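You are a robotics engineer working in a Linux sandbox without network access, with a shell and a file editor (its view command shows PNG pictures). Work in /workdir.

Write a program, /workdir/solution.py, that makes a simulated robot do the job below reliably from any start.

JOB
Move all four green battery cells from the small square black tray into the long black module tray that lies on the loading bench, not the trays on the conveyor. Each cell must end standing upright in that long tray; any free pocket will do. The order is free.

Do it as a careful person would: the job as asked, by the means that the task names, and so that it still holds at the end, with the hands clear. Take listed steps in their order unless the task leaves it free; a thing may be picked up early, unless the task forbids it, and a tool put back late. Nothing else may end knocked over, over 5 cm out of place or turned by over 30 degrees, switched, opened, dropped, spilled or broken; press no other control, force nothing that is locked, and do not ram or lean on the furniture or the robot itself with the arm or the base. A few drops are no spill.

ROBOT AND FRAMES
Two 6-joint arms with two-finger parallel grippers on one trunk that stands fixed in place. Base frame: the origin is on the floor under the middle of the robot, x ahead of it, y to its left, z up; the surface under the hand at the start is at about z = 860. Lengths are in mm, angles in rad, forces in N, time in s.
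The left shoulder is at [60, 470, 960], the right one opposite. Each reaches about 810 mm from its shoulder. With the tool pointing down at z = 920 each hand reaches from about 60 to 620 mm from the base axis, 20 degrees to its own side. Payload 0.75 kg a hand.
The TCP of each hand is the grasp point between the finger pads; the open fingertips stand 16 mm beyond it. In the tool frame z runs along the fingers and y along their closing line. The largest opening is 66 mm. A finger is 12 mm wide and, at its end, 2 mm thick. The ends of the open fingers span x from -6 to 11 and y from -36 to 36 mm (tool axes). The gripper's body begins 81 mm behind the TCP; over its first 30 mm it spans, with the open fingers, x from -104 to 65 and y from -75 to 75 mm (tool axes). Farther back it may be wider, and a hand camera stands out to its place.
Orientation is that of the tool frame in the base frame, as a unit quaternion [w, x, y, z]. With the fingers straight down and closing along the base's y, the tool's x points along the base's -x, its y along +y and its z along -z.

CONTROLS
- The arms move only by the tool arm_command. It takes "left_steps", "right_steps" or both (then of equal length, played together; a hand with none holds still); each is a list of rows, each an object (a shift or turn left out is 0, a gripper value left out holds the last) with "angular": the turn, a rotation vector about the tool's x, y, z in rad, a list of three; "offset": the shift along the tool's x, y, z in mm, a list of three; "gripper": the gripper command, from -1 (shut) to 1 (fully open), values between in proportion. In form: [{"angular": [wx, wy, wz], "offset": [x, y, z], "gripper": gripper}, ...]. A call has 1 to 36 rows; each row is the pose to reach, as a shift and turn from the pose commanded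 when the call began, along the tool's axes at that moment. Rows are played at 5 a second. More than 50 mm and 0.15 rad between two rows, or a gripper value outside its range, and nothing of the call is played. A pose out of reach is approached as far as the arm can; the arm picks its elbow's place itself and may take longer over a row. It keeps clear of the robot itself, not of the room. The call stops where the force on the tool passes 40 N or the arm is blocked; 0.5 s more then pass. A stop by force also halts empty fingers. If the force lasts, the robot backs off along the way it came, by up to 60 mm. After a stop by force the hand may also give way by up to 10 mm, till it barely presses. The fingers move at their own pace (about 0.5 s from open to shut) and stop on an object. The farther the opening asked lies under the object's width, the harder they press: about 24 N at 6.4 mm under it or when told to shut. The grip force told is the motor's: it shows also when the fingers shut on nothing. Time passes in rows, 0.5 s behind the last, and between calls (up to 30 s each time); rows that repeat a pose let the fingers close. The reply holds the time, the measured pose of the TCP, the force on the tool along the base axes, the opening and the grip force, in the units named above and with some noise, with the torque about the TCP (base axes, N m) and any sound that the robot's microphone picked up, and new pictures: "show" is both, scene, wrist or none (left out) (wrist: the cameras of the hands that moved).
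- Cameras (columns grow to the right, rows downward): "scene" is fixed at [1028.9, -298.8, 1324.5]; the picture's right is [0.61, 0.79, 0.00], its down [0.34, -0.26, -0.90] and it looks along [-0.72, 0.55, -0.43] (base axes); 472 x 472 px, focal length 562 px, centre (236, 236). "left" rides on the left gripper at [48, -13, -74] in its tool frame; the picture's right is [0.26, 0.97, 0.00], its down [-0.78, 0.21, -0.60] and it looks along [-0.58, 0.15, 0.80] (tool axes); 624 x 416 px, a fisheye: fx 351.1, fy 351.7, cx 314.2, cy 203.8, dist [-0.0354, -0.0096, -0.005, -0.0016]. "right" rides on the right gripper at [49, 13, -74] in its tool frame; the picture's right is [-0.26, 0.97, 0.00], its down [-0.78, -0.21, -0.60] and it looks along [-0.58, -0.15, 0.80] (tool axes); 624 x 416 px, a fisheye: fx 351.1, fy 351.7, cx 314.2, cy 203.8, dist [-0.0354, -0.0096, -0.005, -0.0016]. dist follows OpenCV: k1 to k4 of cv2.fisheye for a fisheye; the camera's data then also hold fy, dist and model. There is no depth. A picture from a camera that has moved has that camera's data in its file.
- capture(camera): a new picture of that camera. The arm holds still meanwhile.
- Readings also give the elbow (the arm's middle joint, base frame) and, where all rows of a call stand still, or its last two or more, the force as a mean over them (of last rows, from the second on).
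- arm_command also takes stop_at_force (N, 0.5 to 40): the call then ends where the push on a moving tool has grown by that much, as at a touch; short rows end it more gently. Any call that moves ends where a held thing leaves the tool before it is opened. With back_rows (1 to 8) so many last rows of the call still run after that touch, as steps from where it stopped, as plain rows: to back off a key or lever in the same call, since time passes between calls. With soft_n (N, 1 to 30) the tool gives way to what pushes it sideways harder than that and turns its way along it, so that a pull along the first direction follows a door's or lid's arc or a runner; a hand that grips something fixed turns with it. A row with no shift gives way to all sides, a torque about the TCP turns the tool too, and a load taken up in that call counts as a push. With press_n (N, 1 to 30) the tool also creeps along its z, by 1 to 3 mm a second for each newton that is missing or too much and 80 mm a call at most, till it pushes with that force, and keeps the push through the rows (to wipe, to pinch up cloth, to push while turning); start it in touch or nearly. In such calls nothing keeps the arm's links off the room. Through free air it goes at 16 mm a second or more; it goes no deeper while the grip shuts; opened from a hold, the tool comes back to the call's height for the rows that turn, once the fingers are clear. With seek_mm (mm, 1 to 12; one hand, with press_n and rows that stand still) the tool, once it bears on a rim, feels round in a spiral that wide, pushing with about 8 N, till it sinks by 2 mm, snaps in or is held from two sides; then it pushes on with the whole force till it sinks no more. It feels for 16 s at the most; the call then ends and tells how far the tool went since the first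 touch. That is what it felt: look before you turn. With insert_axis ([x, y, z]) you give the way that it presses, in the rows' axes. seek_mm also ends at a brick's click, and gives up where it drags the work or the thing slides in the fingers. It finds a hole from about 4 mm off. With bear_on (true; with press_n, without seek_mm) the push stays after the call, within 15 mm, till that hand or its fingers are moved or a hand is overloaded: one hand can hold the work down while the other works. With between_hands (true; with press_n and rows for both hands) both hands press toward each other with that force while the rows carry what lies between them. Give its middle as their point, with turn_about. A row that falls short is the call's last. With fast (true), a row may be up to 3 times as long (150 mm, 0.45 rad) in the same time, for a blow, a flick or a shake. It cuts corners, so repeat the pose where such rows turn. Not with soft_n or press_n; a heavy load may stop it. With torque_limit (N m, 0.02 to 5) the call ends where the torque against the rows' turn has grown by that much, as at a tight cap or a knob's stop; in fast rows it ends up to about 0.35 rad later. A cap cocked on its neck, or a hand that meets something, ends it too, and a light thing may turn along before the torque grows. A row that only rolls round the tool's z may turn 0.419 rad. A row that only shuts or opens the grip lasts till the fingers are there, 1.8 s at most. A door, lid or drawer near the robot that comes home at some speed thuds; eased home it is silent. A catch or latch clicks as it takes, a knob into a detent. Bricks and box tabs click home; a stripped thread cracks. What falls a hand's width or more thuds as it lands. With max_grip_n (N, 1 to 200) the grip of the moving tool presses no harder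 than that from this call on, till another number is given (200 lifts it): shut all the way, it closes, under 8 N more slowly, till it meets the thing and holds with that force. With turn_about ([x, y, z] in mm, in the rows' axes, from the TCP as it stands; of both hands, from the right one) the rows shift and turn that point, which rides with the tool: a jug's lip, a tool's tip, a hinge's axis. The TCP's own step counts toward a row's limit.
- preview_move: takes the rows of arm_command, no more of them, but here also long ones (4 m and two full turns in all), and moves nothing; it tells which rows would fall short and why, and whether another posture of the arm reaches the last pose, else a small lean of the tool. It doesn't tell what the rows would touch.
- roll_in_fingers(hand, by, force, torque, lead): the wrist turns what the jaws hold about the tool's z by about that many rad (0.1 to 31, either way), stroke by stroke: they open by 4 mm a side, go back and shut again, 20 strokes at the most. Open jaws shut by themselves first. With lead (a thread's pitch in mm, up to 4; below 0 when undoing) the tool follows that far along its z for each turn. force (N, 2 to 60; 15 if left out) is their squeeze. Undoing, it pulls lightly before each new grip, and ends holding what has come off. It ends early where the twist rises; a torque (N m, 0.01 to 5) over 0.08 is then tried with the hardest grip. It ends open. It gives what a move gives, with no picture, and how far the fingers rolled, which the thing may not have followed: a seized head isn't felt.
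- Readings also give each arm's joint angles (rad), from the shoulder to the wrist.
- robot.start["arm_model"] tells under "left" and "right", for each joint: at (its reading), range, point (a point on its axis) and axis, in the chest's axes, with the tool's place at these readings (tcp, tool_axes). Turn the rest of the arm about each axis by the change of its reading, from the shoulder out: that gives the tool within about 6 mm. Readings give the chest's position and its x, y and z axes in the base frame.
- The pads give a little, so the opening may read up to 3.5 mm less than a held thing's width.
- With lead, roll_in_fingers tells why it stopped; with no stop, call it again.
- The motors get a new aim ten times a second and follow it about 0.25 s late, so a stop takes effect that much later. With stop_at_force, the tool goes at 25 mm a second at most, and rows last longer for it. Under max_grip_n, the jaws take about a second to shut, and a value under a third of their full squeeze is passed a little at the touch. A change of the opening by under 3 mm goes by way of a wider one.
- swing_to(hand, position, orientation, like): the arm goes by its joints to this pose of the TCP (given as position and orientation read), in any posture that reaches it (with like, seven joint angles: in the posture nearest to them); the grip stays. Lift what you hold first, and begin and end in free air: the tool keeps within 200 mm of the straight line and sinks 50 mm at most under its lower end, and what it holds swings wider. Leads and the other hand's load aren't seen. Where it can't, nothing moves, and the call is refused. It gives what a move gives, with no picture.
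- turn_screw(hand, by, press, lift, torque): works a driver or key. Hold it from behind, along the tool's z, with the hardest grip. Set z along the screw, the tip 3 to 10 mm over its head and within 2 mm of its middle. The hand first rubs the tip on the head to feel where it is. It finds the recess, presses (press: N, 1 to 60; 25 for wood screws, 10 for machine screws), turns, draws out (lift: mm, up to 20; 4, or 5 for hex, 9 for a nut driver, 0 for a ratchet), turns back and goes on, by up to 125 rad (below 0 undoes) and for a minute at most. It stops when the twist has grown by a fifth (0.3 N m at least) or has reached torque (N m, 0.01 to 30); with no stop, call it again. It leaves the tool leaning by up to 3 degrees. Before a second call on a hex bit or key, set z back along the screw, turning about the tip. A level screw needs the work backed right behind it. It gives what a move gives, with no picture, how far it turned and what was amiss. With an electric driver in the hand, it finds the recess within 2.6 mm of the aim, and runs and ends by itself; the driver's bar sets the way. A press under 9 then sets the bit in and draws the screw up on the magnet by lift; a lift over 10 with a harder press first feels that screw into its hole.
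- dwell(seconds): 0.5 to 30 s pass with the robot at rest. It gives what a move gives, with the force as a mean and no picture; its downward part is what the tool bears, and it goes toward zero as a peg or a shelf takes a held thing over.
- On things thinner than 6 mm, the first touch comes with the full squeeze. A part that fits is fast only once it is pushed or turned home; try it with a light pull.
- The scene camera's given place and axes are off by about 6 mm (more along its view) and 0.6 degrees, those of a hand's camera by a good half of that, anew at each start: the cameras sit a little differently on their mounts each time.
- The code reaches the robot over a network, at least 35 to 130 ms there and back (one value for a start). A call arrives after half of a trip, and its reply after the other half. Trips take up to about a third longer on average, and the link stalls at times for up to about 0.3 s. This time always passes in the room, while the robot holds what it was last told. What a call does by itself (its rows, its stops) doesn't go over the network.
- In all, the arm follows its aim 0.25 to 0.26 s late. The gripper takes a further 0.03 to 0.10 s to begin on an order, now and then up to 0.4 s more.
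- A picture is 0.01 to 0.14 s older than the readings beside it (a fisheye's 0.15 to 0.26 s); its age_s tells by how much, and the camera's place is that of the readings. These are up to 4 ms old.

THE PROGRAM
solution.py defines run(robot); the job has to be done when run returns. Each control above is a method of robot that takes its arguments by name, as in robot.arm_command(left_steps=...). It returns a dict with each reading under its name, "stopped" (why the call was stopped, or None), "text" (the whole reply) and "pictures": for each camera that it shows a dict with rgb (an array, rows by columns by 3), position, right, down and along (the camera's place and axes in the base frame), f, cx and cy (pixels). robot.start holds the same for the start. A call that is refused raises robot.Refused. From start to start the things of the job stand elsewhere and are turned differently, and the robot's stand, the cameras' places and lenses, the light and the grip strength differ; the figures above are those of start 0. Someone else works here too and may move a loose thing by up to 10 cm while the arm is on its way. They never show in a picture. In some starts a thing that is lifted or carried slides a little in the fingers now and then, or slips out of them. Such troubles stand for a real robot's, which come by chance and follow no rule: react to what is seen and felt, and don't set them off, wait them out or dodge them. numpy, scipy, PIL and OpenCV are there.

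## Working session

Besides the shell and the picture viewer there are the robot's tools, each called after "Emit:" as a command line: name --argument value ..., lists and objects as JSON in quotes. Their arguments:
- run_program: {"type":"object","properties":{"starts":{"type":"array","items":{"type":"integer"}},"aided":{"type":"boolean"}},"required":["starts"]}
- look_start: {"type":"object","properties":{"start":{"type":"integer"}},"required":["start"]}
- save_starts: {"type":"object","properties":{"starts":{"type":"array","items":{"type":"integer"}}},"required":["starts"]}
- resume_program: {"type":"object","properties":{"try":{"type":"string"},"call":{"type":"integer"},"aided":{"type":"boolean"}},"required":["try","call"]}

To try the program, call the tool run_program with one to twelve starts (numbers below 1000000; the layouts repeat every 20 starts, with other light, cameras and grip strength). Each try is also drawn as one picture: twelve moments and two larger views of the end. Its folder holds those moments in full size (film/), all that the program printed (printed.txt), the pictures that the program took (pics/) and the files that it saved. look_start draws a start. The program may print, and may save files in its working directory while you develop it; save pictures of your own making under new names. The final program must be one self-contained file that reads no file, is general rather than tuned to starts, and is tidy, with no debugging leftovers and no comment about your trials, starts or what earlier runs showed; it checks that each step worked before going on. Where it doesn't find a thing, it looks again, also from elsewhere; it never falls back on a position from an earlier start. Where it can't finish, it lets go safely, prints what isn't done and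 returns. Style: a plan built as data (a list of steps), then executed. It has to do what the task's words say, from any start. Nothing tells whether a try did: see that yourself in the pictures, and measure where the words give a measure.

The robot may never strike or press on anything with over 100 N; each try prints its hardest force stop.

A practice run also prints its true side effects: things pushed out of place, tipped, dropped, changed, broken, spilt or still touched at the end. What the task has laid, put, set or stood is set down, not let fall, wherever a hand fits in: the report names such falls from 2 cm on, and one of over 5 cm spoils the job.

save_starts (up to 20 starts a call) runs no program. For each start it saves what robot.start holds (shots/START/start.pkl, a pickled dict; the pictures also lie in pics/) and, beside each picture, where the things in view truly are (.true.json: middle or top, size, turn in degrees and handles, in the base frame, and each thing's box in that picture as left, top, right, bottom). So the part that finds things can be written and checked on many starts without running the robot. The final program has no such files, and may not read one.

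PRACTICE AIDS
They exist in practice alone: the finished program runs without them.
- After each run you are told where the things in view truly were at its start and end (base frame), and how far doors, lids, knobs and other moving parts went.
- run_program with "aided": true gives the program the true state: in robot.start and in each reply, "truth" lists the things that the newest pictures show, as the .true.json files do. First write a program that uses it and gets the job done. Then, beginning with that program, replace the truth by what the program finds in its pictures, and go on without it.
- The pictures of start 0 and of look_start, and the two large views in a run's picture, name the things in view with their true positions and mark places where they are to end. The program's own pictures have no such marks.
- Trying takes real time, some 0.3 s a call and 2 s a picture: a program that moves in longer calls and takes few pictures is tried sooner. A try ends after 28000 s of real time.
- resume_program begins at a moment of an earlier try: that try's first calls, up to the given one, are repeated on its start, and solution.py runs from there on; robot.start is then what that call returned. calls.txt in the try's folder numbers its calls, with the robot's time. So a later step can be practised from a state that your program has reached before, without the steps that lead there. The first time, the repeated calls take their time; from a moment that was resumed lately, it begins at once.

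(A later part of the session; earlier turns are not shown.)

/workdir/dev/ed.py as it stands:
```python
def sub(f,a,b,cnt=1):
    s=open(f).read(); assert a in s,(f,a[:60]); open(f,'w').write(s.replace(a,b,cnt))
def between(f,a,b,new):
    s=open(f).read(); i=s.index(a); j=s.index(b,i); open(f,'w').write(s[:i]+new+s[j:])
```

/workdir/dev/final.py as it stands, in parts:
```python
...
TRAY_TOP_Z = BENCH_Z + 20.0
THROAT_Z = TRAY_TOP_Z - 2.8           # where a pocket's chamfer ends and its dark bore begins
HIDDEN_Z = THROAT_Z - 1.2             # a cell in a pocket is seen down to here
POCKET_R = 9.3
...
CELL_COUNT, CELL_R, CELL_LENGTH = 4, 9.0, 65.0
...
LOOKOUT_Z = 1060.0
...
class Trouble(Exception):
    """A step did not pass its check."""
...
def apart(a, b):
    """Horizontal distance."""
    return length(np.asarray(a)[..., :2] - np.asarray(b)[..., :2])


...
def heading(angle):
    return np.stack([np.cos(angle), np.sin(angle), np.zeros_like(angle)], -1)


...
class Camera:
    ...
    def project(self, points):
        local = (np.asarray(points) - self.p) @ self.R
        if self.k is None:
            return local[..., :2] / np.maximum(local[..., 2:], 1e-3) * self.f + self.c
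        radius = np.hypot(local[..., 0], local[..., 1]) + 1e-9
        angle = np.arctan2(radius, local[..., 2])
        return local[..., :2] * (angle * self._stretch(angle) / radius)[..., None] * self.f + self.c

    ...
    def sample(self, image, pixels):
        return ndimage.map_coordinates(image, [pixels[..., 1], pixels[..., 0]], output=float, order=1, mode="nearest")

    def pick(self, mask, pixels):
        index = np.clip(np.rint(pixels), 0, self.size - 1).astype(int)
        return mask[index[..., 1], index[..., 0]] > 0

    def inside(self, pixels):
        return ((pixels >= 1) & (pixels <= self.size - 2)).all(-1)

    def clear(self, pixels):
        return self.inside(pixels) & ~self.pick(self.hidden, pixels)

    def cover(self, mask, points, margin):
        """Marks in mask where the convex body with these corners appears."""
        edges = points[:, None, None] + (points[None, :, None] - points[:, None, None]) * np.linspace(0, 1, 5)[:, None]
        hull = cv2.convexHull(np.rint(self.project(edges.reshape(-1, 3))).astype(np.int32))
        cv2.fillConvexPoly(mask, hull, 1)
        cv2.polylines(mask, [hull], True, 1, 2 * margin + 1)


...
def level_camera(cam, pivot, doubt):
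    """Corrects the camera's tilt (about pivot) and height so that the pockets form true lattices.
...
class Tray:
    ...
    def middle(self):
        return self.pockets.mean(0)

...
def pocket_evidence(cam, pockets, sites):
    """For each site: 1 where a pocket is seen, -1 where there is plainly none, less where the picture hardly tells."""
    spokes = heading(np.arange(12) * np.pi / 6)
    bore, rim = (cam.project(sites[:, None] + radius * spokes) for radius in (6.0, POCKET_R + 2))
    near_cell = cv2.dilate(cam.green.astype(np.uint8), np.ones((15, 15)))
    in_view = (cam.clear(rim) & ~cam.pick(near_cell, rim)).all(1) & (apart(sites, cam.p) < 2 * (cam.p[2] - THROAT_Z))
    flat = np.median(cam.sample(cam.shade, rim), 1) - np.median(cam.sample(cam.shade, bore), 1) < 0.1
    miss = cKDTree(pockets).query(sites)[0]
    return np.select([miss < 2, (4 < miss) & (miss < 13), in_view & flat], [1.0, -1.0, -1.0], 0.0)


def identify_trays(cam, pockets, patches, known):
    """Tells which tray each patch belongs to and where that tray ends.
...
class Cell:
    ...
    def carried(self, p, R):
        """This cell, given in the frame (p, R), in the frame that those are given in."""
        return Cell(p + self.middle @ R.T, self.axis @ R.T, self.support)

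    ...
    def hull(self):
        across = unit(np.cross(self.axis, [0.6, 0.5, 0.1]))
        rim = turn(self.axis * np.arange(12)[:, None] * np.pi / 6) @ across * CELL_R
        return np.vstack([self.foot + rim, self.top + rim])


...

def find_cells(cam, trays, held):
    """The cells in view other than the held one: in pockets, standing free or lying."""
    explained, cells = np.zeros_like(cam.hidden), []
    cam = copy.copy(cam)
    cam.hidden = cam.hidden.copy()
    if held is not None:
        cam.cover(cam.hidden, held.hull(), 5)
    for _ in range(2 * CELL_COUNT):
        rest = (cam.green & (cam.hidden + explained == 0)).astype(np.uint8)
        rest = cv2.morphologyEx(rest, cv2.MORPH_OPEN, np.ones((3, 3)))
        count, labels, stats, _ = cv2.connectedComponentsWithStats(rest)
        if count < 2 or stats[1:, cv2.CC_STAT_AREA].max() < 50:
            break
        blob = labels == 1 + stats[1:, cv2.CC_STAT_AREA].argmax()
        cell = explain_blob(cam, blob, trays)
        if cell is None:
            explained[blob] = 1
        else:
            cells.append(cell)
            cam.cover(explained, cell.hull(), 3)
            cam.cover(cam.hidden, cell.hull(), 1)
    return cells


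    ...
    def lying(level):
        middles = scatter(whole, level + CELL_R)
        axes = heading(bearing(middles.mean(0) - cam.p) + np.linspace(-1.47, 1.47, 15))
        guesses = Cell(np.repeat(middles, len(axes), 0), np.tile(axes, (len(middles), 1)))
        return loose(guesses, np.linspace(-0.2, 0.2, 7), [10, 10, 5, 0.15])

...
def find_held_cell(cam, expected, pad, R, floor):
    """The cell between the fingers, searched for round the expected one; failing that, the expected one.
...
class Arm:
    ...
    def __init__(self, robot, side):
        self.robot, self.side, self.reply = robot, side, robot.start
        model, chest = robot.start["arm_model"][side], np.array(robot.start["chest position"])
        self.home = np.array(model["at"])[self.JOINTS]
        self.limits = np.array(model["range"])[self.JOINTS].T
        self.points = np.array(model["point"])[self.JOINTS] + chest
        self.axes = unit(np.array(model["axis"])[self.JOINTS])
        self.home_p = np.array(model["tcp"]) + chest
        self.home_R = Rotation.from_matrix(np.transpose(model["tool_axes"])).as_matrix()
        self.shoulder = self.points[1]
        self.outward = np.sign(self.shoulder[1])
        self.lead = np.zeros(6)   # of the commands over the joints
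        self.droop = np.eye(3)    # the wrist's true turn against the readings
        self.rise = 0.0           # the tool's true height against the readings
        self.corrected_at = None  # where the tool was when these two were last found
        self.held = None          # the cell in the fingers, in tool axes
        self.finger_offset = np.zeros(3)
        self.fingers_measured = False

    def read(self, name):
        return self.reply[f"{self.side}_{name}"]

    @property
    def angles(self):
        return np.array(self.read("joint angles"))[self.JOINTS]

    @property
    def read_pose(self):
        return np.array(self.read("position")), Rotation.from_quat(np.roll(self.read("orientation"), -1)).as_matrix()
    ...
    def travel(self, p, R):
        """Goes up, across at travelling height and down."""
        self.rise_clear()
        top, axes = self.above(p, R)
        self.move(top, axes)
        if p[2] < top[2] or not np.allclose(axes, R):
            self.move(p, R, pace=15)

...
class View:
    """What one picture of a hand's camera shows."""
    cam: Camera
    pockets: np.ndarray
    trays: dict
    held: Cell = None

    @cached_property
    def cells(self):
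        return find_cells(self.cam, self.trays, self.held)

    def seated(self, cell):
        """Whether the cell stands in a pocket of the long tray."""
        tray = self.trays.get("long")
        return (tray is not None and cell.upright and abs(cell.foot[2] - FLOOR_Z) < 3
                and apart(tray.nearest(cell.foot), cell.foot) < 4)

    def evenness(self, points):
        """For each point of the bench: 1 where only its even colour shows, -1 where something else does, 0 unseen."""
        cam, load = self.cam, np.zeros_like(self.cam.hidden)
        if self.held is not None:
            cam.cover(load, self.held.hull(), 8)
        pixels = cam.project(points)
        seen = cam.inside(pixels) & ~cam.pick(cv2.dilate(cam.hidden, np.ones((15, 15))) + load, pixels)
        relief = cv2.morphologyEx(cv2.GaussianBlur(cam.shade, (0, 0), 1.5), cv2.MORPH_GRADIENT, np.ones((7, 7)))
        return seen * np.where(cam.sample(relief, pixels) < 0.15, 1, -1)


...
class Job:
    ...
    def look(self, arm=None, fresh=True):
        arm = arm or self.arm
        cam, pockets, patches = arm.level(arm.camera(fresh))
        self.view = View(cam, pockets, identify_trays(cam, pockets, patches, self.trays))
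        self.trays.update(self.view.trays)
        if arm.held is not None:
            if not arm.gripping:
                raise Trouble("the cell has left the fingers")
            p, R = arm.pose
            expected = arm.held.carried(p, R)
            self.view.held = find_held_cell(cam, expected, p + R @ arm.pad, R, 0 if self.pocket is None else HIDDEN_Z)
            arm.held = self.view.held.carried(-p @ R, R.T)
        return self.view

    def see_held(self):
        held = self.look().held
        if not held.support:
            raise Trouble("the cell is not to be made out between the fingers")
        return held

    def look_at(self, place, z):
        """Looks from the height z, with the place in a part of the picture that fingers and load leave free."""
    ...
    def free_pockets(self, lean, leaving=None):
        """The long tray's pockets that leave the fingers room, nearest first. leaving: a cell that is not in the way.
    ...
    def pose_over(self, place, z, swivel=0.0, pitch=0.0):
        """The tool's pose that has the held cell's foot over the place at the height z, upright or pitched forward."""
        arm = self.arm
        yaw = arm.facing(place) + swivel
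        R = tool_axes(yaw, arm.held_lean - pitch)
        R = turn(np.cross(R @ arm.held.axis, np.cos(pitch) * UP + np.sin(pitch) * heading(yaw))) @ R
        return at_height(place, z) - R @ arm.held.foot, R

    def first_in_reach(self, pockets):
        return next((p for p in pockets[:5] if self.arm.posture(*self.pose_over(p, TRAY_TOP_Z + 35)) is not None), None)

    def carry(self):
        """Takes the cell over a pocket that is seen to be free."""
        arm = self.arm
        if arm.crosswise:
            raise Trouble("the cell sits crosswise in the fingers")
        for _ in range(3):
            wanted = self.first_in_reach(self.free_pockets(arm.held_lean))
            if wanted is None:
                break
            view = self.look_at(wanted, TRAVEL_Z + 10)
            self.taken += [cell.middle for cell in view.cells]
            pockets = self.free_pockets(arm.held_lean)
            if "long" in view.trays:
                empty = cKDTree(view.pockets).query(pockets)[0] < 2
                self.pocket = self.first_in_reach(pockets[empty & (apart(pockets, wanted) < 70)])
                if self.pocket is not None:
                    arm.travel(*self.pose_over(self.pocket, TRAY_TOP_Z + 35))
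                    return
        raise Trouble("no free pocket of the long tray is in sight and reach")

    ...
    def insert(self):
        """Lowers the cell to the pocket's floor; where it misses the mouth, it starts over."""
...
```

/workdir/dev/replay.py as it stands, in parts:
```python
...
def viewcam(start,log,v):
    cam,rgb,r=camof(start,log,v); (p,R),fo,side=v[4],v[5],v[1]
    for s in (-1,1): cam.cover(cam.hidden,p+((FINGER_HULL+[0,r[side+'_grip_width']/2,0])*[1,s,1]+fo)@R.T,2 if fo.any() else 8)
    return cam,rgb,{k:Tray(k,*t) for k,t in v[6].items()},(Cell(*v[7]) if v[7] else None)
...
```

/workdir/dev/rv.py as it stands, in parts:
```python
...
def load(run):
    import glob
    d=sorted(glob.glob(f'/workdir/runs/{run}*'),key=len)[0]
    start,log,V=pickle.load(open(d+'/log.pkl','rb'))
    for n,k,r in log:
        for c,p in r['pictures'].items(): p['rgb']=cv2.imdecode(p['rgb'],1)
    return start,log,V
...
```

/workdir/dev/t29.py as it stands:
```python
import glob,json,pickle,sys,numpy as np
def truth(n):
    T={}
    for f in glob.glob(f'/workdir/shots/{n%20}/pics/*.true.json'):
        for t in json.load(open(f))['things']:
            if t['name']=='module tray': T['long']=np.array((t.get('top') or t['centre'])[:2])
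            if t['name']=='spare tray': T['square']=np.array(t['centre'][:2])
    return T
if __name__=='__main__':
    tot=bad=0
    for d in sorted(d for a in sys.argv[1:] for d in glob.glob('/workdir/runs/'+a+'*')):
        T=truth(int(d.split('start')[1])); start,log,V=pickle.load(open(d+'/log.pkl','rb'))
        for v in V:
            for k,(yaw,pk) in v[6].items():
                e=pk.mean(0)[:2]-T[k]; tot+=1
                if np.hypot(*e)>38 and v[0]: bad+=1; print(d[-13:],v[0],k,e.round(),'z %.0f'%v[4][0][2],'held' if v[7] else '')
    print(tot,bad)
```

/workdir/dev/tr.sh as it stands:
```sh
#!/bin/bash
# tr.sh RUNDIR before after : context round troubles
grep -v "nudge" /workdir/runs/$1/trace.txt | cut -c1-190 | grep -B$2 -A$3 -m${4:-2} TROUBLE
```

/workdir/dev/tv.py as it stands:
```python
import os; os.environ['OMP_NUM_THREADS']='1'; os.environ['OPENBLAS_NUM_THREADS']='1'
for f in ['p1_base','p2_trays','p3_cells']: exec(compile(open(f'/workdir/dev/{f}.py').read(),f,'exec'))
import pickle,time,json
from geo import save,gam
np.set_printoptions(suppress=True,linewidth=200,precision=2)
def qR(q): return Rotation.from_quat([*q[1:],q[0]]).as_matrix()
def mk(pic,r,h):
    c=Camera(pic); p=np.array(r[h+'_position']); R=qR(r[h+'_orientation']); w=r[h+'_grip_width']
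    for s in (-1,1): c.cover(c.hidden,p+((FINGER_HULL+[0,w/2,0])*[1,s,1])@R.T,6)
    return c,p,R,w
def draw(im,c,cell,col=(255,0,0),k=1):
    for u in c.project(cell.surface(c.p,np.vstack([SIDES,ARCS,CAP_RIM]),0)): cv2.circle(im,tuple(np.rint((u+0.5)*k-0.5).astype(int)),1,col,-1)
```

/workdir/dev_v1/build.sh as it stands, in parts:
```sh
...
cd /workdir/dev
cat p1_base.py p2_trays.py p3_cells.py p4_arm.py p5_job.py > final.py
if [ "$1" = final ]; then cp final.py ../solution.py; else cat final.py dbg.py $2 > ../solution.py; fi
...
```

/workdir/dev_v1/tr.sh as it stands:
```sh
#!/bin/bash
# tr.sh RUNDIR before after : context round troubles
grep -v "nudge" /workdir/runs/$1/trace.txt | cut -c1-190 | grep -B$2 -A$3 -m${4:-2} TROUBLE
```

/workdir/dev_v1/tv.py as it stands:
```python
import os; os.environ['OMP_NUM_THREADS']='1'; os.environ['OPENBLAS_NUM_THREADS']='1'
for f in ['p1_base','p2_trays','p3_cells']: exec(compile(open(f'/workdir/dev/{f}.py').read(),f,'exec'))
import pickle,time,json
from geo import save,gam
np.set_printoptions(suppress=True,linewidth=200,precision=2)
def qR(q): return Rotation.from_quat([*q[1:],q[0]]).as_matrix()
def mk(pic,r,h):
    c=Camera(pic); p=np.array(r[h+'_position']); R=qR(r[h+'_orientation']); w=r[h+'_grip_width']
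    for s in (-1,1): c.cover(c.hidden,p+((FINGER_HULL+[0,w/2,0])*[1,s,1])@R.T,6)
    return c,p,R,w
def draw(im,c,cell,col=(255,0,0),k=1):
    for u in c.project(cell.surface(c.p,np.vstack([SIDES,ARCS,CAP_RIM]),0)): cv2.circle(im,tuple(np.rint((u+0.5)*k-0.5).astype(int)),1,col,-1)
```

```bash
cd /workdir/dev && cat replay.py; echo -----; cat dbg.py; echo ----; cat ed.py; ls /workdir/runs | tail -80 | tr '\n' ' '
```

```text
# replay find_cells over logged views; list all that are not seated cells
exec(open('/workdir/dev/rv.py').read().split("if __name__")[0])
import glob,multiprocessing as mp
def viewcam(start,log,v):
    cam,rgb,r=camof(start,log,v); (p,R),fo,side=v[4],v[5],v[1]
    for s in (-1,1): cam.cover(cam.hidden,p+((FINGER_HULL+[0,r[side+'_grip_width']/2,0])*[1,s,1]+fo)@R.T,2 if fo.any() else 8)
    return cam,rgb,{k:Tray(k,*t) for k,t in v[6].items()},(Cell(*v[7]) if v[7] else None)
def one(d):
    start,log,V=load(d.split('/')[-1]); out=[]; n=0
    for v in V:
        if v[4][0][2]<985 or v[0]==0: continue
        cam,rgb,trays,held=viewcam(start,log,v)
        for c in find_cells(cam,trays,held):
            if c.upright and abs(c.foot[2]-FLOOR_Z)<3 and any(apart(t.nearest(c.foot),c.foot)<4 for t in trays.values()): n+=1
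            else: out.append('%s #%d %s %.2f/%.2f d%.0f %s'%(d[-11:],v[0],c.middle.round(),c.axis[2],c.support,apart(c.middle,cam.p),list(trays)))
    return n,out
if __name__=='__main__':
    ds=[d for a in sys.argv[1:] for d in sorted(glob.glob('/workdir/runs/'+a+'*'))]
    R=mp.Pool(2).map(one,ds,1)
    print('seated',sum(r[0] for r in R),'other',sum(len(r[1]) for r in R))
    for r in R:
        for l in r[1]: print(l)
-----
# development wrapper: logging only
import pickle as _pk, time as _t, os as _os
np.set_printoptions(suppress=True,linewidth=220,precision=1)
class _Rec:
    def __init__(s,robot): s._r=robot; s.start=robot.start; s.Refused=robot.Refused; s.log=[]
    def __getattr__(s,n):
        def f(**k):
            r=getattr(s._r,n)(**k); s.log.append((n,k,r)); return r
        return f
_F=open('trace.txt','w') if _os.path.exists('printed.txt') else None
def _p(*a): print(*a,file=_F,flush=True)
def _wrap(cls,name,after=None,before=None):
    f=getattr(cls,name)
    def g(self,*a,**k):
        if before: before(self,*a,**k)
        try: r=f(self,*a,**k)
        except Trouble as e:
            if name in ('execute','plan'): _p('!! TROUBLE',e)
            raise
        if after: after(self,r,*a,**k)
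        return r
    setattr(cls,name,g)
def _mv(s,r,p,R,pace=25,**k): _p('  move #%d'%len(s.robot.log),s.side[0],'t',s.reply['time_s'],p,'err',s.pose[0]-p,'rot',np.degrees(rotvec_of(s.pose[1]@R.T)),'lean %.0f'%np.degrees(np.arccos(-R[2,2].clip(-1,1))),'F',s.read('wrist_force'))
def _lk(s,v,arm=None,fresh=True):
    a=arm or s.arm
    _p('  look #%d'%len(s.robot.log),a.side[0],len(v.pockets),{k:t.middle[:2].round().tolist() for k,t in v.trays.items()},'rise %.1f'%a.rise,np.degrees(rotvec_of(a.droop)),*(['held',a.held.middle-a.pad,np.degrees(a.held.axis[:2]),'%.2f'%a.held.support] if a.held is not None else []))
    s.robot.views.append((len(s.robot.log),a.side,v.cam.p,v.cam.R,a.pose,a.finger_offset,v.trays,v.held))
_fc=find_cells
def find_cells(*a):
    r=_fc(*a); _p('    cells',*['%s %.2f/%.2f;'%(c.middle,c.axis[2],c.support) for c in r]); return r
_wrap(Arm,'move',_mv); _wrap(Job,'look',_lk)
def _nd(s,r,point,shift):
    j=s.robot.job
    f=s.place_of(point)-(at_height(j.pocket,TRAY_TOP_Z) if s.held is not None and j.pocket is not None else 0)
    T=turn(s.facing(s.pose[0])*UP)
    _p('   nudge #%d'%len(s.robot.log),shift@T,'->',f@T,'Fz',s.read('wrist_force')[2])
_wrap(Arm,'nudge',_nd)
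_wrap(Arm,'touch_down',lambda s,r,p,R:_p('  touch #%d'%len(s.robot.log),p,'err',s.pose[0]-p,'rot',np.degrees(rotvec_of(s.pose[1]@R.T)),'F',s.read('wrist_force'),s.reply['stopped']))
_wrap(Job,'see_pocket',lambda s,r:_p('    foot',(s.view.held.foot-at_height(s.pocket,TRAY_TOP_Z))@turn(s.arm.facing(s.arm.pose[0])*UP)))
_wrap(Job,'measure_fingers',lambda s,r:_p('  fingers',s.arm.side,s.arm.finger_offset))
for _n in ['find','grasp','lift','carry','insert','release','survey','execute','plan']+[n for n in ['set_down','let_go','lying_grip'] if hasattr(Job,n)]:
    _wrap(Job,_n,before=(lambda n:lambda s,*a,**k:_p(n.upper(),*(a if n=='find' else [])))(_n))
_T0=_t.time()
def _dump(rec):
    import cv2 as _c
    log=[(n,k,{**r,'pictures':{c:{**p,'rgb':_c.imencode('.png',p['rgb'])[1]} for c,p in (r.get('pictures') or {}).items()}}) for n,k,r in rec.log]
    V=[(n,s,p,R,po,fo,{k:(t_.yaw,t_.pockets) for k,t_ in tr.items()},(h.middle,h.axis) if h else None) for n,s,p,R,po,fo,tr,h in rec.views]
    _pk.dump((rec.start,log,V),open('log.pkl','wb')); _p('real %.0f cpu %.0f'%(_t.time()-_T0,_t.process_time()))
def run(robot):
    rec=_Rec(robot); rec.views=[]
    try: rec.job=Job(rec); rec.job.run()
    finally: _dump(rec)
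----
def sub(f,a,b,cnt=1):
    s=open(f).read(); assert a in s,(f,a[:60]); open(f,'w').write(s.replace(a,b,cnt))
def between(f,a,b,new):
    s=open(f).read(); i=s.index(a); j=s.index(b,i); open(f,'w').write(s[:i]+new+s[j:])
009_start23 009_start24 009_start25 009_start9 010_start0 010_start3 011_start0 011_start3 012_start0 012_start1 012_start2 012_start3 012_start4 012_start5 013_start0 013_start1 013_start11 013_start3 013_start4 013_start9 014_start11 014_start2 014_start3 014_start4 014_start6 014_start9 015_start10 015_start13 015_start2 015_start3 015_start4 015_start7 015_start8 015_start9 016_start12 016_start14 016_start3 016_start9 017_start1 017_start16 017_start17 017_start19 017_start5 017_start9 018_start26 018_start27 018_start28 018_start29 018_start30 018_start31 018_start32 018_start33 018_start34 018_start35 018_start36 018_start37 019_start0 019_start10 019_start11 019_start16 019_start18 019_start2 019_start7 019_start9 020_start3 020_start9 021_start1047 021_start1148 021_start1249 021_start138 021_start239 021_start340 021_start441 021_start542 021_start643 021_start744 021_start845 021_start946 022_start1047 022_start1249 
```

```bash
cd /workdir/dev && cat rv.py | head -40; cat > t31.py <<'EOF'
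# replay identify_trays with variants; count shifted estimates
exec(open('/workdir/dev/replay.py').read().split("def one")[0])
from t29 import truth
_pe=pocket_evidence
def pe_abs(cam,pockets,sites):
    spokes = heading(np.arange(12) * np.pi / 6)
    bore, rim = (cam.project(sites[:, None] + radius * spokes) for radius in (6.0, POCKET_R + 2))
    near_cell = cv2.dilate(cam.green.astype(np.uint8), np.ones((15, 15)))
    in_view = (cam.clear(rim) & ~cam.pick(near_cell, rim)).all(1) & (apart(sites, cam.p) < 2 * (cam.p[2] - THROAT_Z))
    flat = np.abs(np.median(cam.sample(cam.shade, rim), 1) - np.median(cam.sample(cam.shade, bore), 1)) < 0.1
    miss = cKDTree(pockets).query(sites)[0]
    return np.select([miss < 2, (4 < miss) & (miss < 13), in_view & flat], [1.0, -1.0, -1.0], 0.0)
def one(d):
    global pocket_evidence
    T=truth(int(d.split('start')[1])); start,log,V=load(d.split('/')[-1]); out=[]
    known=[{},{},{}]
    for v in V:
        cam,rgb,trays,held=viewcam(start,log,v)
        cam,pockets,patches=level_camera(cam,v[4][0],0.05)
        for i in range(3):
            if i==1 and held is not None: cam.cover(cam.hidden,held.hull(),5)
            identify_trays.__globals__['pocket_evidence']=pe_abs if i==2 else _pe
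            tr=identify_trays(cam,pockets,patches,known[i]); known[i].update(tr)
            for k,t in tr.items(): out.append((i,d[-13:],v[0],k,np.hypot(*(t.middle[:2]-T[k])),held is not None))
    return out
if __name__=='__main__':
    ds=[d for a in sys.argv[1:] for d in sorted(glob.glob('/workdir/runs/'+a+'*')) if os.path.exists(d+'/log.pkl')]
    L=[r for x in mp.Pool(2).map(one,ds,1) for r in x]; pickle.dump(L,open('t31.pkl','wb'))
    for i in range(3):
        A=[l for l in L if l[0]==i]; bad=[l for l in A if l[4]>38 and l[2]]
        print('variant',i,'estimates',len(A),'long',sum(l[3]=='long' for l in A),'bad',len(bad))
        for l in bad: print('   ',l[1],l[2],l[3],'%.0f'%l[4],'held' if l[5] else '')
EOF
export OMP_NUM_THREADS=1 OPENBLAS_NUM_THREADS=1; sed -i 's/^from t29 import truth/import os\nfrom t29 import truth/' t31.py; time timeout 570 python3 t31.py 018 022 016
```

```text
# replay views of a run: python rv.py RUN call1 call2 ...
import sys
exec(open('/workdir/dev/tv.py').read())
def load(run):
    import glob
    d=sorted(glob.glob(f'/workdir/runs/{run}*'),key=len)[0]
    start,log,V=pickle.load(open(d+'/log.pkl','rb'))
    for n,k,r in log:
        for c,p in r['pictures'].items(): p['rgb']=cv2.imdecode(p['rgb'],1)
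    return start,log,V
def camof(start,log,v):
    n,side,p,R=v[:4]
    r=log[n-1][2] if n else start
    return Camera(r['pictures'][side]).at(p,R), r['pictures'][side]['rgb'], r
if __name__=='__main__':
    start,log,V=load(sys.argv[1])
    ims=[]
    for n in map(int,sys.argv[2:]):
        vs=[v for v in V if v[0]==n]
        if vs:
            v=vs[0]; cam,rgb,r=camof(start,log,v)
            im=gam(rgb).copy()
            for k,(yaw,pk) in v[6].items():
                for u in cam.project(pk): cv2.circle(im,tuple(np.rint(u).astype(int).tolist()),2,(255,255,0),-1)
            if v[7] is not None: draw(im,cam,Cell(*v[7]))
        else:
            im=gam(list(log[n-1][2]['pictures'].values())[0]['rgb']).copy(); im=cv2.resize(im,(624,416))
        cv2.putText(im,str(n),(5,25),0,0.8,(255,0,255),2); ims.append(im)
    while len(ims)%2: ims.append(ims[0]*0)
    save('rv.png',np.vstack([np.hstack(ims[i:i+2]) for i in range(0,len(ims),2)]))
variant 0 estimates 1419 long 914 bad 7
    s/018_start26 144 long 47 
    s/018_start26 146 long 47 
    s/018_start26 148 long 48 
    s/018_start27 106 long 58 held
    s/018_start27 108 long 52 held
    s/018_start30 100 long 50 held
    022_start1047 105 long 54 held
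variant 1 estimates 1419 long 914 bad 5
    s/018_start26 144 long 47 
    s/018_start26 146 long 47 
    s/018_start26 148 long 48 
    s/018_start30 100 long 50 held
    022_start1047 105 long 54 held
variant 2 estimates 1419 long 914 bad 8
    s/018_start26 144 long 47 
    s/018_start26 146 long 47 
    s/018_start26 148 long 48 
    s/018_start30 100 long 50 held
    s/018_start33 93 long 38 
    022_start1047 105 long 54 held
    s/016_start14 41 long 39 
    s/016_start14 49 long 57 held
real	4m41.197s
user	7m58.094s
sys	0m20.022s
```

```bash
cd /workdir/dev && export OMP_NUM_THREADS=1 OPENBLAS_NUM_THREADS=1; sed -e 's/^    tr=identify_trays/    if held is not None: cam.cover(cam.hidden,held.hull(),5)\n    tr=identify_trays/' t30.py > t32.py; python3 t32.py 022_start1047:105 018_start30:100 018_start26:144 018_start26:142 2>&1 | tail; ./tr.sh 022_start1047 2>/dev/null | head -5; grep -n "look #10[0-9]\|look #9[0-9]\|look #11[0-9]" /workdir/runs/022_start1047/trace.txt | cut -c1-200
```

```text
022_start1047:105 [(48, [15, 7], [600.0, 142.0])] known [614. 122.] now {'long': array([612., 169.])} live [612. 169.]
018_start30:100 [(37, [15, 5], [333.0, 160.0]), (16, [15, 3], [558.0, 188.0])] known [552. 189.] now {'square': array([325., 163.]), 'long': array([558., 239.])} live [552. 190.]
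018_start26:144 [(71, [15, 16], [498.0, 73.0]), (24, [15, 5], [310.0, 13.0])] known [516.  28.] now {'long': array([515.,  77.]), 'square': array([310.,  23.])} live [516.  28.]
Traceback (most recent call last):
  File "/workdir/dev/t32.py", line 6, in <module>
    i=[i for i,v in enumerate(V) if v[0]==n][0]; known={}
      ~~~~~~~~~~~~~~~~~~~~~~~~~~~~~~~~~~~~~~^^^
IndexError: list index out of range
130:  look #91 l 64 {'long': [617.0, 116.0]} rise -1.6 [-1.8 -0.  -0.1]
134:  look #94 l 107 {'long': [614.0, 119.0], 'square': [408.0, 118.0]} rise -2.1 [-1.5 -0.2 -0.1]
140:  look #97 l 48 {'long': [613.0, 120.0]} rise -2.5 [-1.7 -0.4 -0. ]
143:  look #99 l 22 {'long': [614.0, 122.0]} rise -2.0 [-1.7 -0.6 -0. ]
146:  look #101 l 16 {'square': [408.0, 117.0]} rise -1.8 [-1.4 -0.5 -0.1]
151:  look #105 l 54 {'long': [612.0, 169.0]} rise -1.7 [-1.5 -0.4 -0.1] held [0.8 0.7 1.6] [-14.4  -0.4] 0.80
155:  look #107 l 44 {'long': [618.0, 116.0]} rise -2.0 [-1.8 -0.3 -0.1] held [0.3 0.6 2.5] [-15.2   0.1] 0.82
160:  look #109 l 74 {'long': [615.0, 117.0]} rise -2.1 [-1.6 -0.1 -0.1] held [0.6 0.6 1.8] [-15.  -0.] 0.81
166:  look #112 l 53 {'long': [616.0, 117.0]} rise -2.1 [-1.7 -0.3 -0.1] held [0.9 0.7 1.5] [-14.4  -0.2] 0.78
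170:  look #114 l 43 {'long': [616.0, 117.0]} rise -2.2 [-1.7 -0.2 -0.1] held [0.5 0.5 1.1] [-14.4  -0.2] 0.82
```

```bash
cd /workdir/dev && export OMP_NUM_THREADS=1 OPENBLAS_NUM_THREADS=1; python3 t32.py 022_start1047:105 018_start30:100 018_start26:144 022_start1047:107 2>&1 | tail
```

```text
022_start1047:105 [(48, [15, 7], [600.0, 142.0])] known [614. 122.] now {'long': array([612., 169.])} live [612. 169.]
018_start30:100 [(37, [15, 5], [333.0, 160.0]), (16, [15, 3], [558.0, 188.0])] known [552. 189.] now {'square': array([325., 163.]), 'long': array([558., 239.])} live [552. 190.]
018_start26:144 [(71, [15, 16], [498.0, 73.0]), (24, [15, 5], [310.0, 13.0])] known [516.  28.] now {'long': array([515.,  77.]), 'square': array([310.,  23.])} live [516.  28.]
022_start1047:107 [(38, [8, 11], [577.0, 214.0])] known [612. 169.] now {'long': array([618., 116.])} live [618. 116.]
```

View /workdir/pics/rv.png

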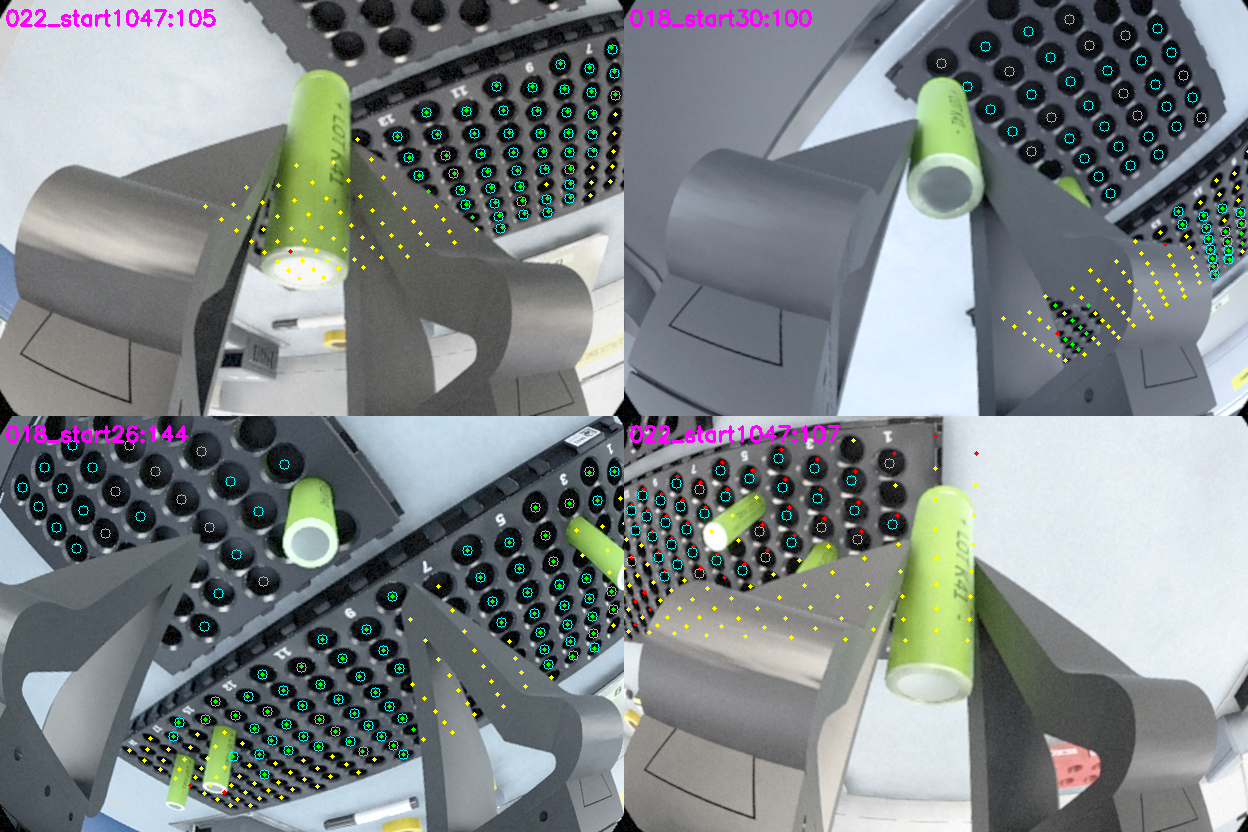

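```bash
cd /workdir/dev && export OMP_NUM_THREADS=1 OPENBLAS_NUM_THREADS=1; cat > t31.py <<'EOF'
# replay identify_trays with variants; count shifted estimates
exec(open('/workdir/dev/replay.py').read().split("def one")[0])
import os
from t29 import truth
_pe=pocket_evidence
def pe_free(cam,pockets,sites,k=15):
    spokes = heading(np.arange(12) * np.pi / 6)
    bore, rim = (cam.project(sites[:, None] + radius * spokes) for radius in (6.0, POCKET_R + 2))
    near_cell = cv2.dilate(cam.green.astype(np.uint8), np.ones((k, k)))
    in_view = (cam.clear(rim) & ~cam.pick(near_cell, rim)).all(1)
    flat = np.median(cam.sample(cam.shade, rim), 1) - np.median(cam.sample(cam.shade, bore), 1) < 0.1
    near = apart(sites, cam.p) < 2 * (cam.p[2] - THROAT_Z)
    miss = cKDTree(pockets).query(sites)[0]
    return np.select([miss < 2, in_view & (4 < miss) & (miss < 13), in_view & near & flat], [1.0, -1.0, -1.0], 0.0)
VAR=[_pe,pe_free,lambda *a:pe_free(*a,25)]
def one(d):
    T=truth(int(d.split('start')[1])); start,log,V=load(d.split('/')[-1]); out=[]
    known=[{} for _ in VAR]
    for v in V:
        cam,rgb,trays,held=viewcam(start,log,v)
        cam,pockets,patches=level_camera(cam,v[4][0],0.05 if v[0] else 1)
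        for i,f in enumerate(VAR):
            if i==1 and held is not None: cam.cover(cam.hidden,held.hull(),5)
            identify_trays.__globals__['pocket_evidence']=f
            tr=identify_trays(cam,pockets,patches,known[i]); known[i].update(tr)
            for k,t in tr.items(): out.append((i,d[-13:],v[0],k,np.hypot(*(t.middle[:2]-T[k])),held is not None))
    return out
if __name__=='__main__':
    ds=[d for a in sys.argv[1:] for d in sorted(glob.glob('/workdir/runs/'+a+'*')) if os.path.exists(d+'/log.pkl')]
    L=[r for x in mp.Pool(2).map(one,ds,1) for r in x]; pickle.dump(L,open('t31.pkl','wb'))
    for i in range(len(VAR)):
        A=[l for l in L if l[0]==i]; bad=[l for l in A if l[4]>38 and l[2]]
        print('variant',i,'estimates',len(A),'long',sum(l[3]=='long' for l in A),'bad',len(bad),'bad at start',sum(l[4]>38 and not l[2] for l in A))
        for l in bad: print('   ',l[1],l[2],l[3],'%.0f'%l[4],'held' if l[5] else '')
EOF
time python3 t31.py 015 016 017 018 019 022 > t31.txt 2>&1; cat t31.txt
```

```text
variant 0 estimates 3303 long 2082 bad 21 bad at start 6
    ns/015_start3 124 long 101 held
    ns/015_start7 88 long 54 held
    ns/017_start1 177 long 43 held
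    s/017_start19 92 long 60 held
    ns/017_start5 36 long 41 
    ns/017_start5 39 long 42 
    ns/017_start5 47 long 43 held
    ns/017_start5 243 long 54 held
    ns/017_start5 252 long 54 held
    ns/017_start5 254 long 54 held
    ns/017_start5 267 long 54 held
    s/018_start26 144 long 47 
    s/018_start26 146 long 47 
    s/018_start26 148 long 48 
    s/018_start27 106 long 58 held
    s/018_start27 108 long 52 held
    s/018_start30 100 long 50 held
    ns/019_start0 24 long 94 held
    ns/019_start7 8 long 45 
    ns/019_start7 163 long 53 held
    022_start1047 105 long 54 held
variant 1 estimates 3303 long 2082 bad 1 bad at start 6
    s/015_start10 274 long 47 held
variant 2 estimates 3303 long 2082 bad 1 bad at start 6
    s/015_start10 274 long 47 held
real	8m30.842s
user	16m16.721s
sys	0m30.921s
```

```bash
cd /workdir/dev && cat > /tmp/e.py <<'EOF'
import sys; sys.path.insert(0,'/workdir/dev')
from ed import *
sub('p2_trays.py','''    in_view = (cam.clear(rim) & ~cam.pick(near_cell, rim)).all(1) & (apart(sites, cam.p) < 2 * (cam.p[2] - THROAT_Z))
    flat = np.median(cam.sample(cam.shade, rim), 1) - np.median(cam.sample(cam.shade, bore), 1) < 0.1
    miss = cKDTree(pockets).query(sites)[0]
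    return np.select([miss < 2, (4 < miss) & (miss < 13), in_view & flat], [1.0, -1.0, -1.0], 0.0)
''','''    in_view = (cam.clear(rim) & ~cam.pick(near_cell, rim)).all(1)
    near = apart(sites, cam.p) < 2 * (cam.p[2] - THROAT_Z)
    flat = np.median(cam.sample(cam.shade, rim), 1) - np.median(cam.sample(cam.shade, bore), 1) < 0.1
    miss = cKDTree(pockets).query(sites)[0]
    return np.select([miss < 2, in_view & (4 < miss) & (miss < 13), in_view & near & flat], [1.0, -1.0, -1.0], 0.0)
''')
sub('p2_trays.py','''    """For each site: 1 where a pocket is seen, -1 where there is plainly none, less where the picture hardly tells."""''',
'''    """For each site: 1 where a pocket is seen, -1 where there is plainly none, 0 where the picture does not tell."""''')
sub('p3_cells.py','''def find_cells(cam, trays, held):
    """The cells in view other than the held one: in pockets, standing free or lying."""''','''def find_cells(cam, trays):
    """The cells in the unmasked part of the picture: in pockets, standing free or lying."""''')
sub('p3_cells.py','''    if held is not None:
        cam.cover(cam.hidden, held.hull(), 5)
    for _ in range(2 * CELL_COUNT):''','''    for _ in range(2 * CELL_COUNT):''')
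sub('p4_arm.py','''    """What one picture of a hand's camera shows."""
    cam: Camera
    pockets: np.ndarray
    trays: dict
    held: Cell = None
''','''    """What one picture of a hand's camera shows. The fingers and the held cell are masked in it."""
    cam: Camera
    pockets: np.ndarray
    trays: dict
    held: Cell
''')
sub('p4_arm.py','find_cells(self.cam, self.trays, self.held)','find_cells(self.cam, self.trays)')
sub('p4_arm.py','''        cam, load = self.cam, np.zeros_like(self.cam.hidden)
        if self.held is not None:
            cam.cover(load, self.held.hull(), 8)
        pixels = cam.project(points)
        seen = cam.inside(pixels) & ~cam.pick(cv2.dilate(cam.hidden, np.ones((15, 15))) + load, pixels)
''','''        cam = self.cam
        pixels = cam.project(points)
        seen = cam.inside(pixels) & ~cam.pick(cv2.dilate(cam.hidden, np.ones((15, 15))), pixels)
''')
between('p5_job.py','        self.view = View(cam, pockets, identify_trays','    def see_held','''        held = None
        if arm.held is not None:
            if not arm.gripping:
                raise Trouble("the cell has left the fingers")
            (p, R), floor = arm.pose, 0 if self.pocket is None else HIDDEN_Z
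            held = find_held_cell(cam, arm.held.carried(p, R), p + R @ arm.pad, R, floor)
            arm.held = held.carried(-p @ R, R.T)
            cam.cover(cam.hidden, held.hull(), 5)
        self.view = View(cam, pockets, identify_trays(cam, pockets, patches, self.trays), held)
        self.trays.update(self.view.trays)
        return self.view

''')
sub('p5_job.py','''            pockets = self.free_pockets(arm.held_lean)
            if "long" in view.trays:
                empty = cKDTree(view.pockets).query(pockets)[0] < 2
                self.pocket = self.first_in_reach(pockets[empty & (apart(pockets, wanted) < 70)])
                if self.pocket is not None:
                    arm.travel(*self.pose_over(self.pocket, TRAY_TOP_Z + 35))
                    return
''','''            if "long" not in view.trays:
                self.look_at(self.trays["long"].middle, LOOKOUT_Z)
                continue
            pockets = self.free_pockets(arm.held_lean)
            empty = cKDTree(view.pockets).query(pockets)[0] < 2
            self.pocket = self.first_in_reach(pockets[empty & (apart(pockets, wanted) < 70)])
            if self.pocket is not None:
                arm.travel(*self.pose_over(self.pocket, TRAY_TOP_Z + 35))
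                return
''')
EOF
python3 /tmp/e.py && ./build.sh dbg && awk 'length>120' final.py; grep -n "def look" -A22 p5_job.py | head -30; grep -n "held" dbg.py x_*.py | cut -c1-160
```

```text
40:    def look(self, arm=None, fresh=True):
41-        arm = arm or self.arm
42-        cam, pockets, patches = arm.level(arm.camera(fresh))
43-        held = None
44-        if arm.held is not None:
45-            if not arm.gripping:
46-                raise Trouble("the cell has left the fingers")
47-            (p, R), floor = arm.pose, 0 if self.pocket is None else HIDDEN_Z
48-            held = find_held_cell(cam, arm.held.carried(p, R), p + R @ arm.pad, R, floor)
49-            arm.held = held.carried(-p @ R, R.T)
50-            cam.cover(cam.hidden, held.hull(), 5)
51-        self.view = View(cam, pockets, identify_trays(cam, pockets, patches, self.trays), held)
52-        self.trays.update(self.view.trays)
53-        return self.view
54-
55-    def see_held(self):
56-        held = self.look().held
57-        if not held.support:
58-            raise Trouble("the cell is not to be made out between the fingers")
59-        return held
60-
61:    def look_at(self, place, z):
62-        """Looks from the height z, with the place in a part of the picture that fingers and load leave free."""
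63-        arm = self.arm
64-        yaw = arm.facing(place)
65-        slant, aside = (0.4, 0.0) if arm.held is None else (0.2, 30 * arm.outward)
66-        for lean in LEANS:
67-            back = (z + 75 - TRAY_TOP_Z) * np.tan(slant + 0.65 * lean) - 50
68-            p, R = at_height(place, z) + turn(yaw * UP) @ [-back, aside, 0], tool_axes(yaw, lean)
69-            if arm.posture(p, R) is not None:
dbg.py:26:    _p('  look #%d'%len(s.robot.log),a.side[0],len(v.pockets),{k:t.middle[:2].round().tolist() for k,t in v.trays.items()},'rise %.1f'%a.rise,np.degre
dbg.py:27:    s.robot.views.append((len(s.robot.log),a.side,v.cam.p,v.cam.R,a.pose,a.finger_offset,v.trays,v.held))
dbg.py:34:    f=s.place_of(point)-(at_height(j.pocket,TRAY_TOP_Z) if s.held is not None and j.pocket is not None else 0)
dbg.py:39:_wrap(Job,'see_pocket',lambda s,r:_p('    foot',(s.view.held.foot-at_height(s.pocket,TRAY_TOP_Z))@turn(s.arm.facing(s.arm.pose[0])*UP)))
x_drop.py:8:    p,R=arm.pose; goal=at_height(s.free_pockets(arm.held_lean)[0],p[2]); part=rng.uniform(0.15,1.0)
x_reach.py:2:_wrap(Job,'first_in_reach',lambda s,r,p:_p('   reach',r,'lean %.1f'%np.degrees(s.arm.held_lean),[(q[:2].round().tolist(),round(float(apart(q,s.arm.
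```

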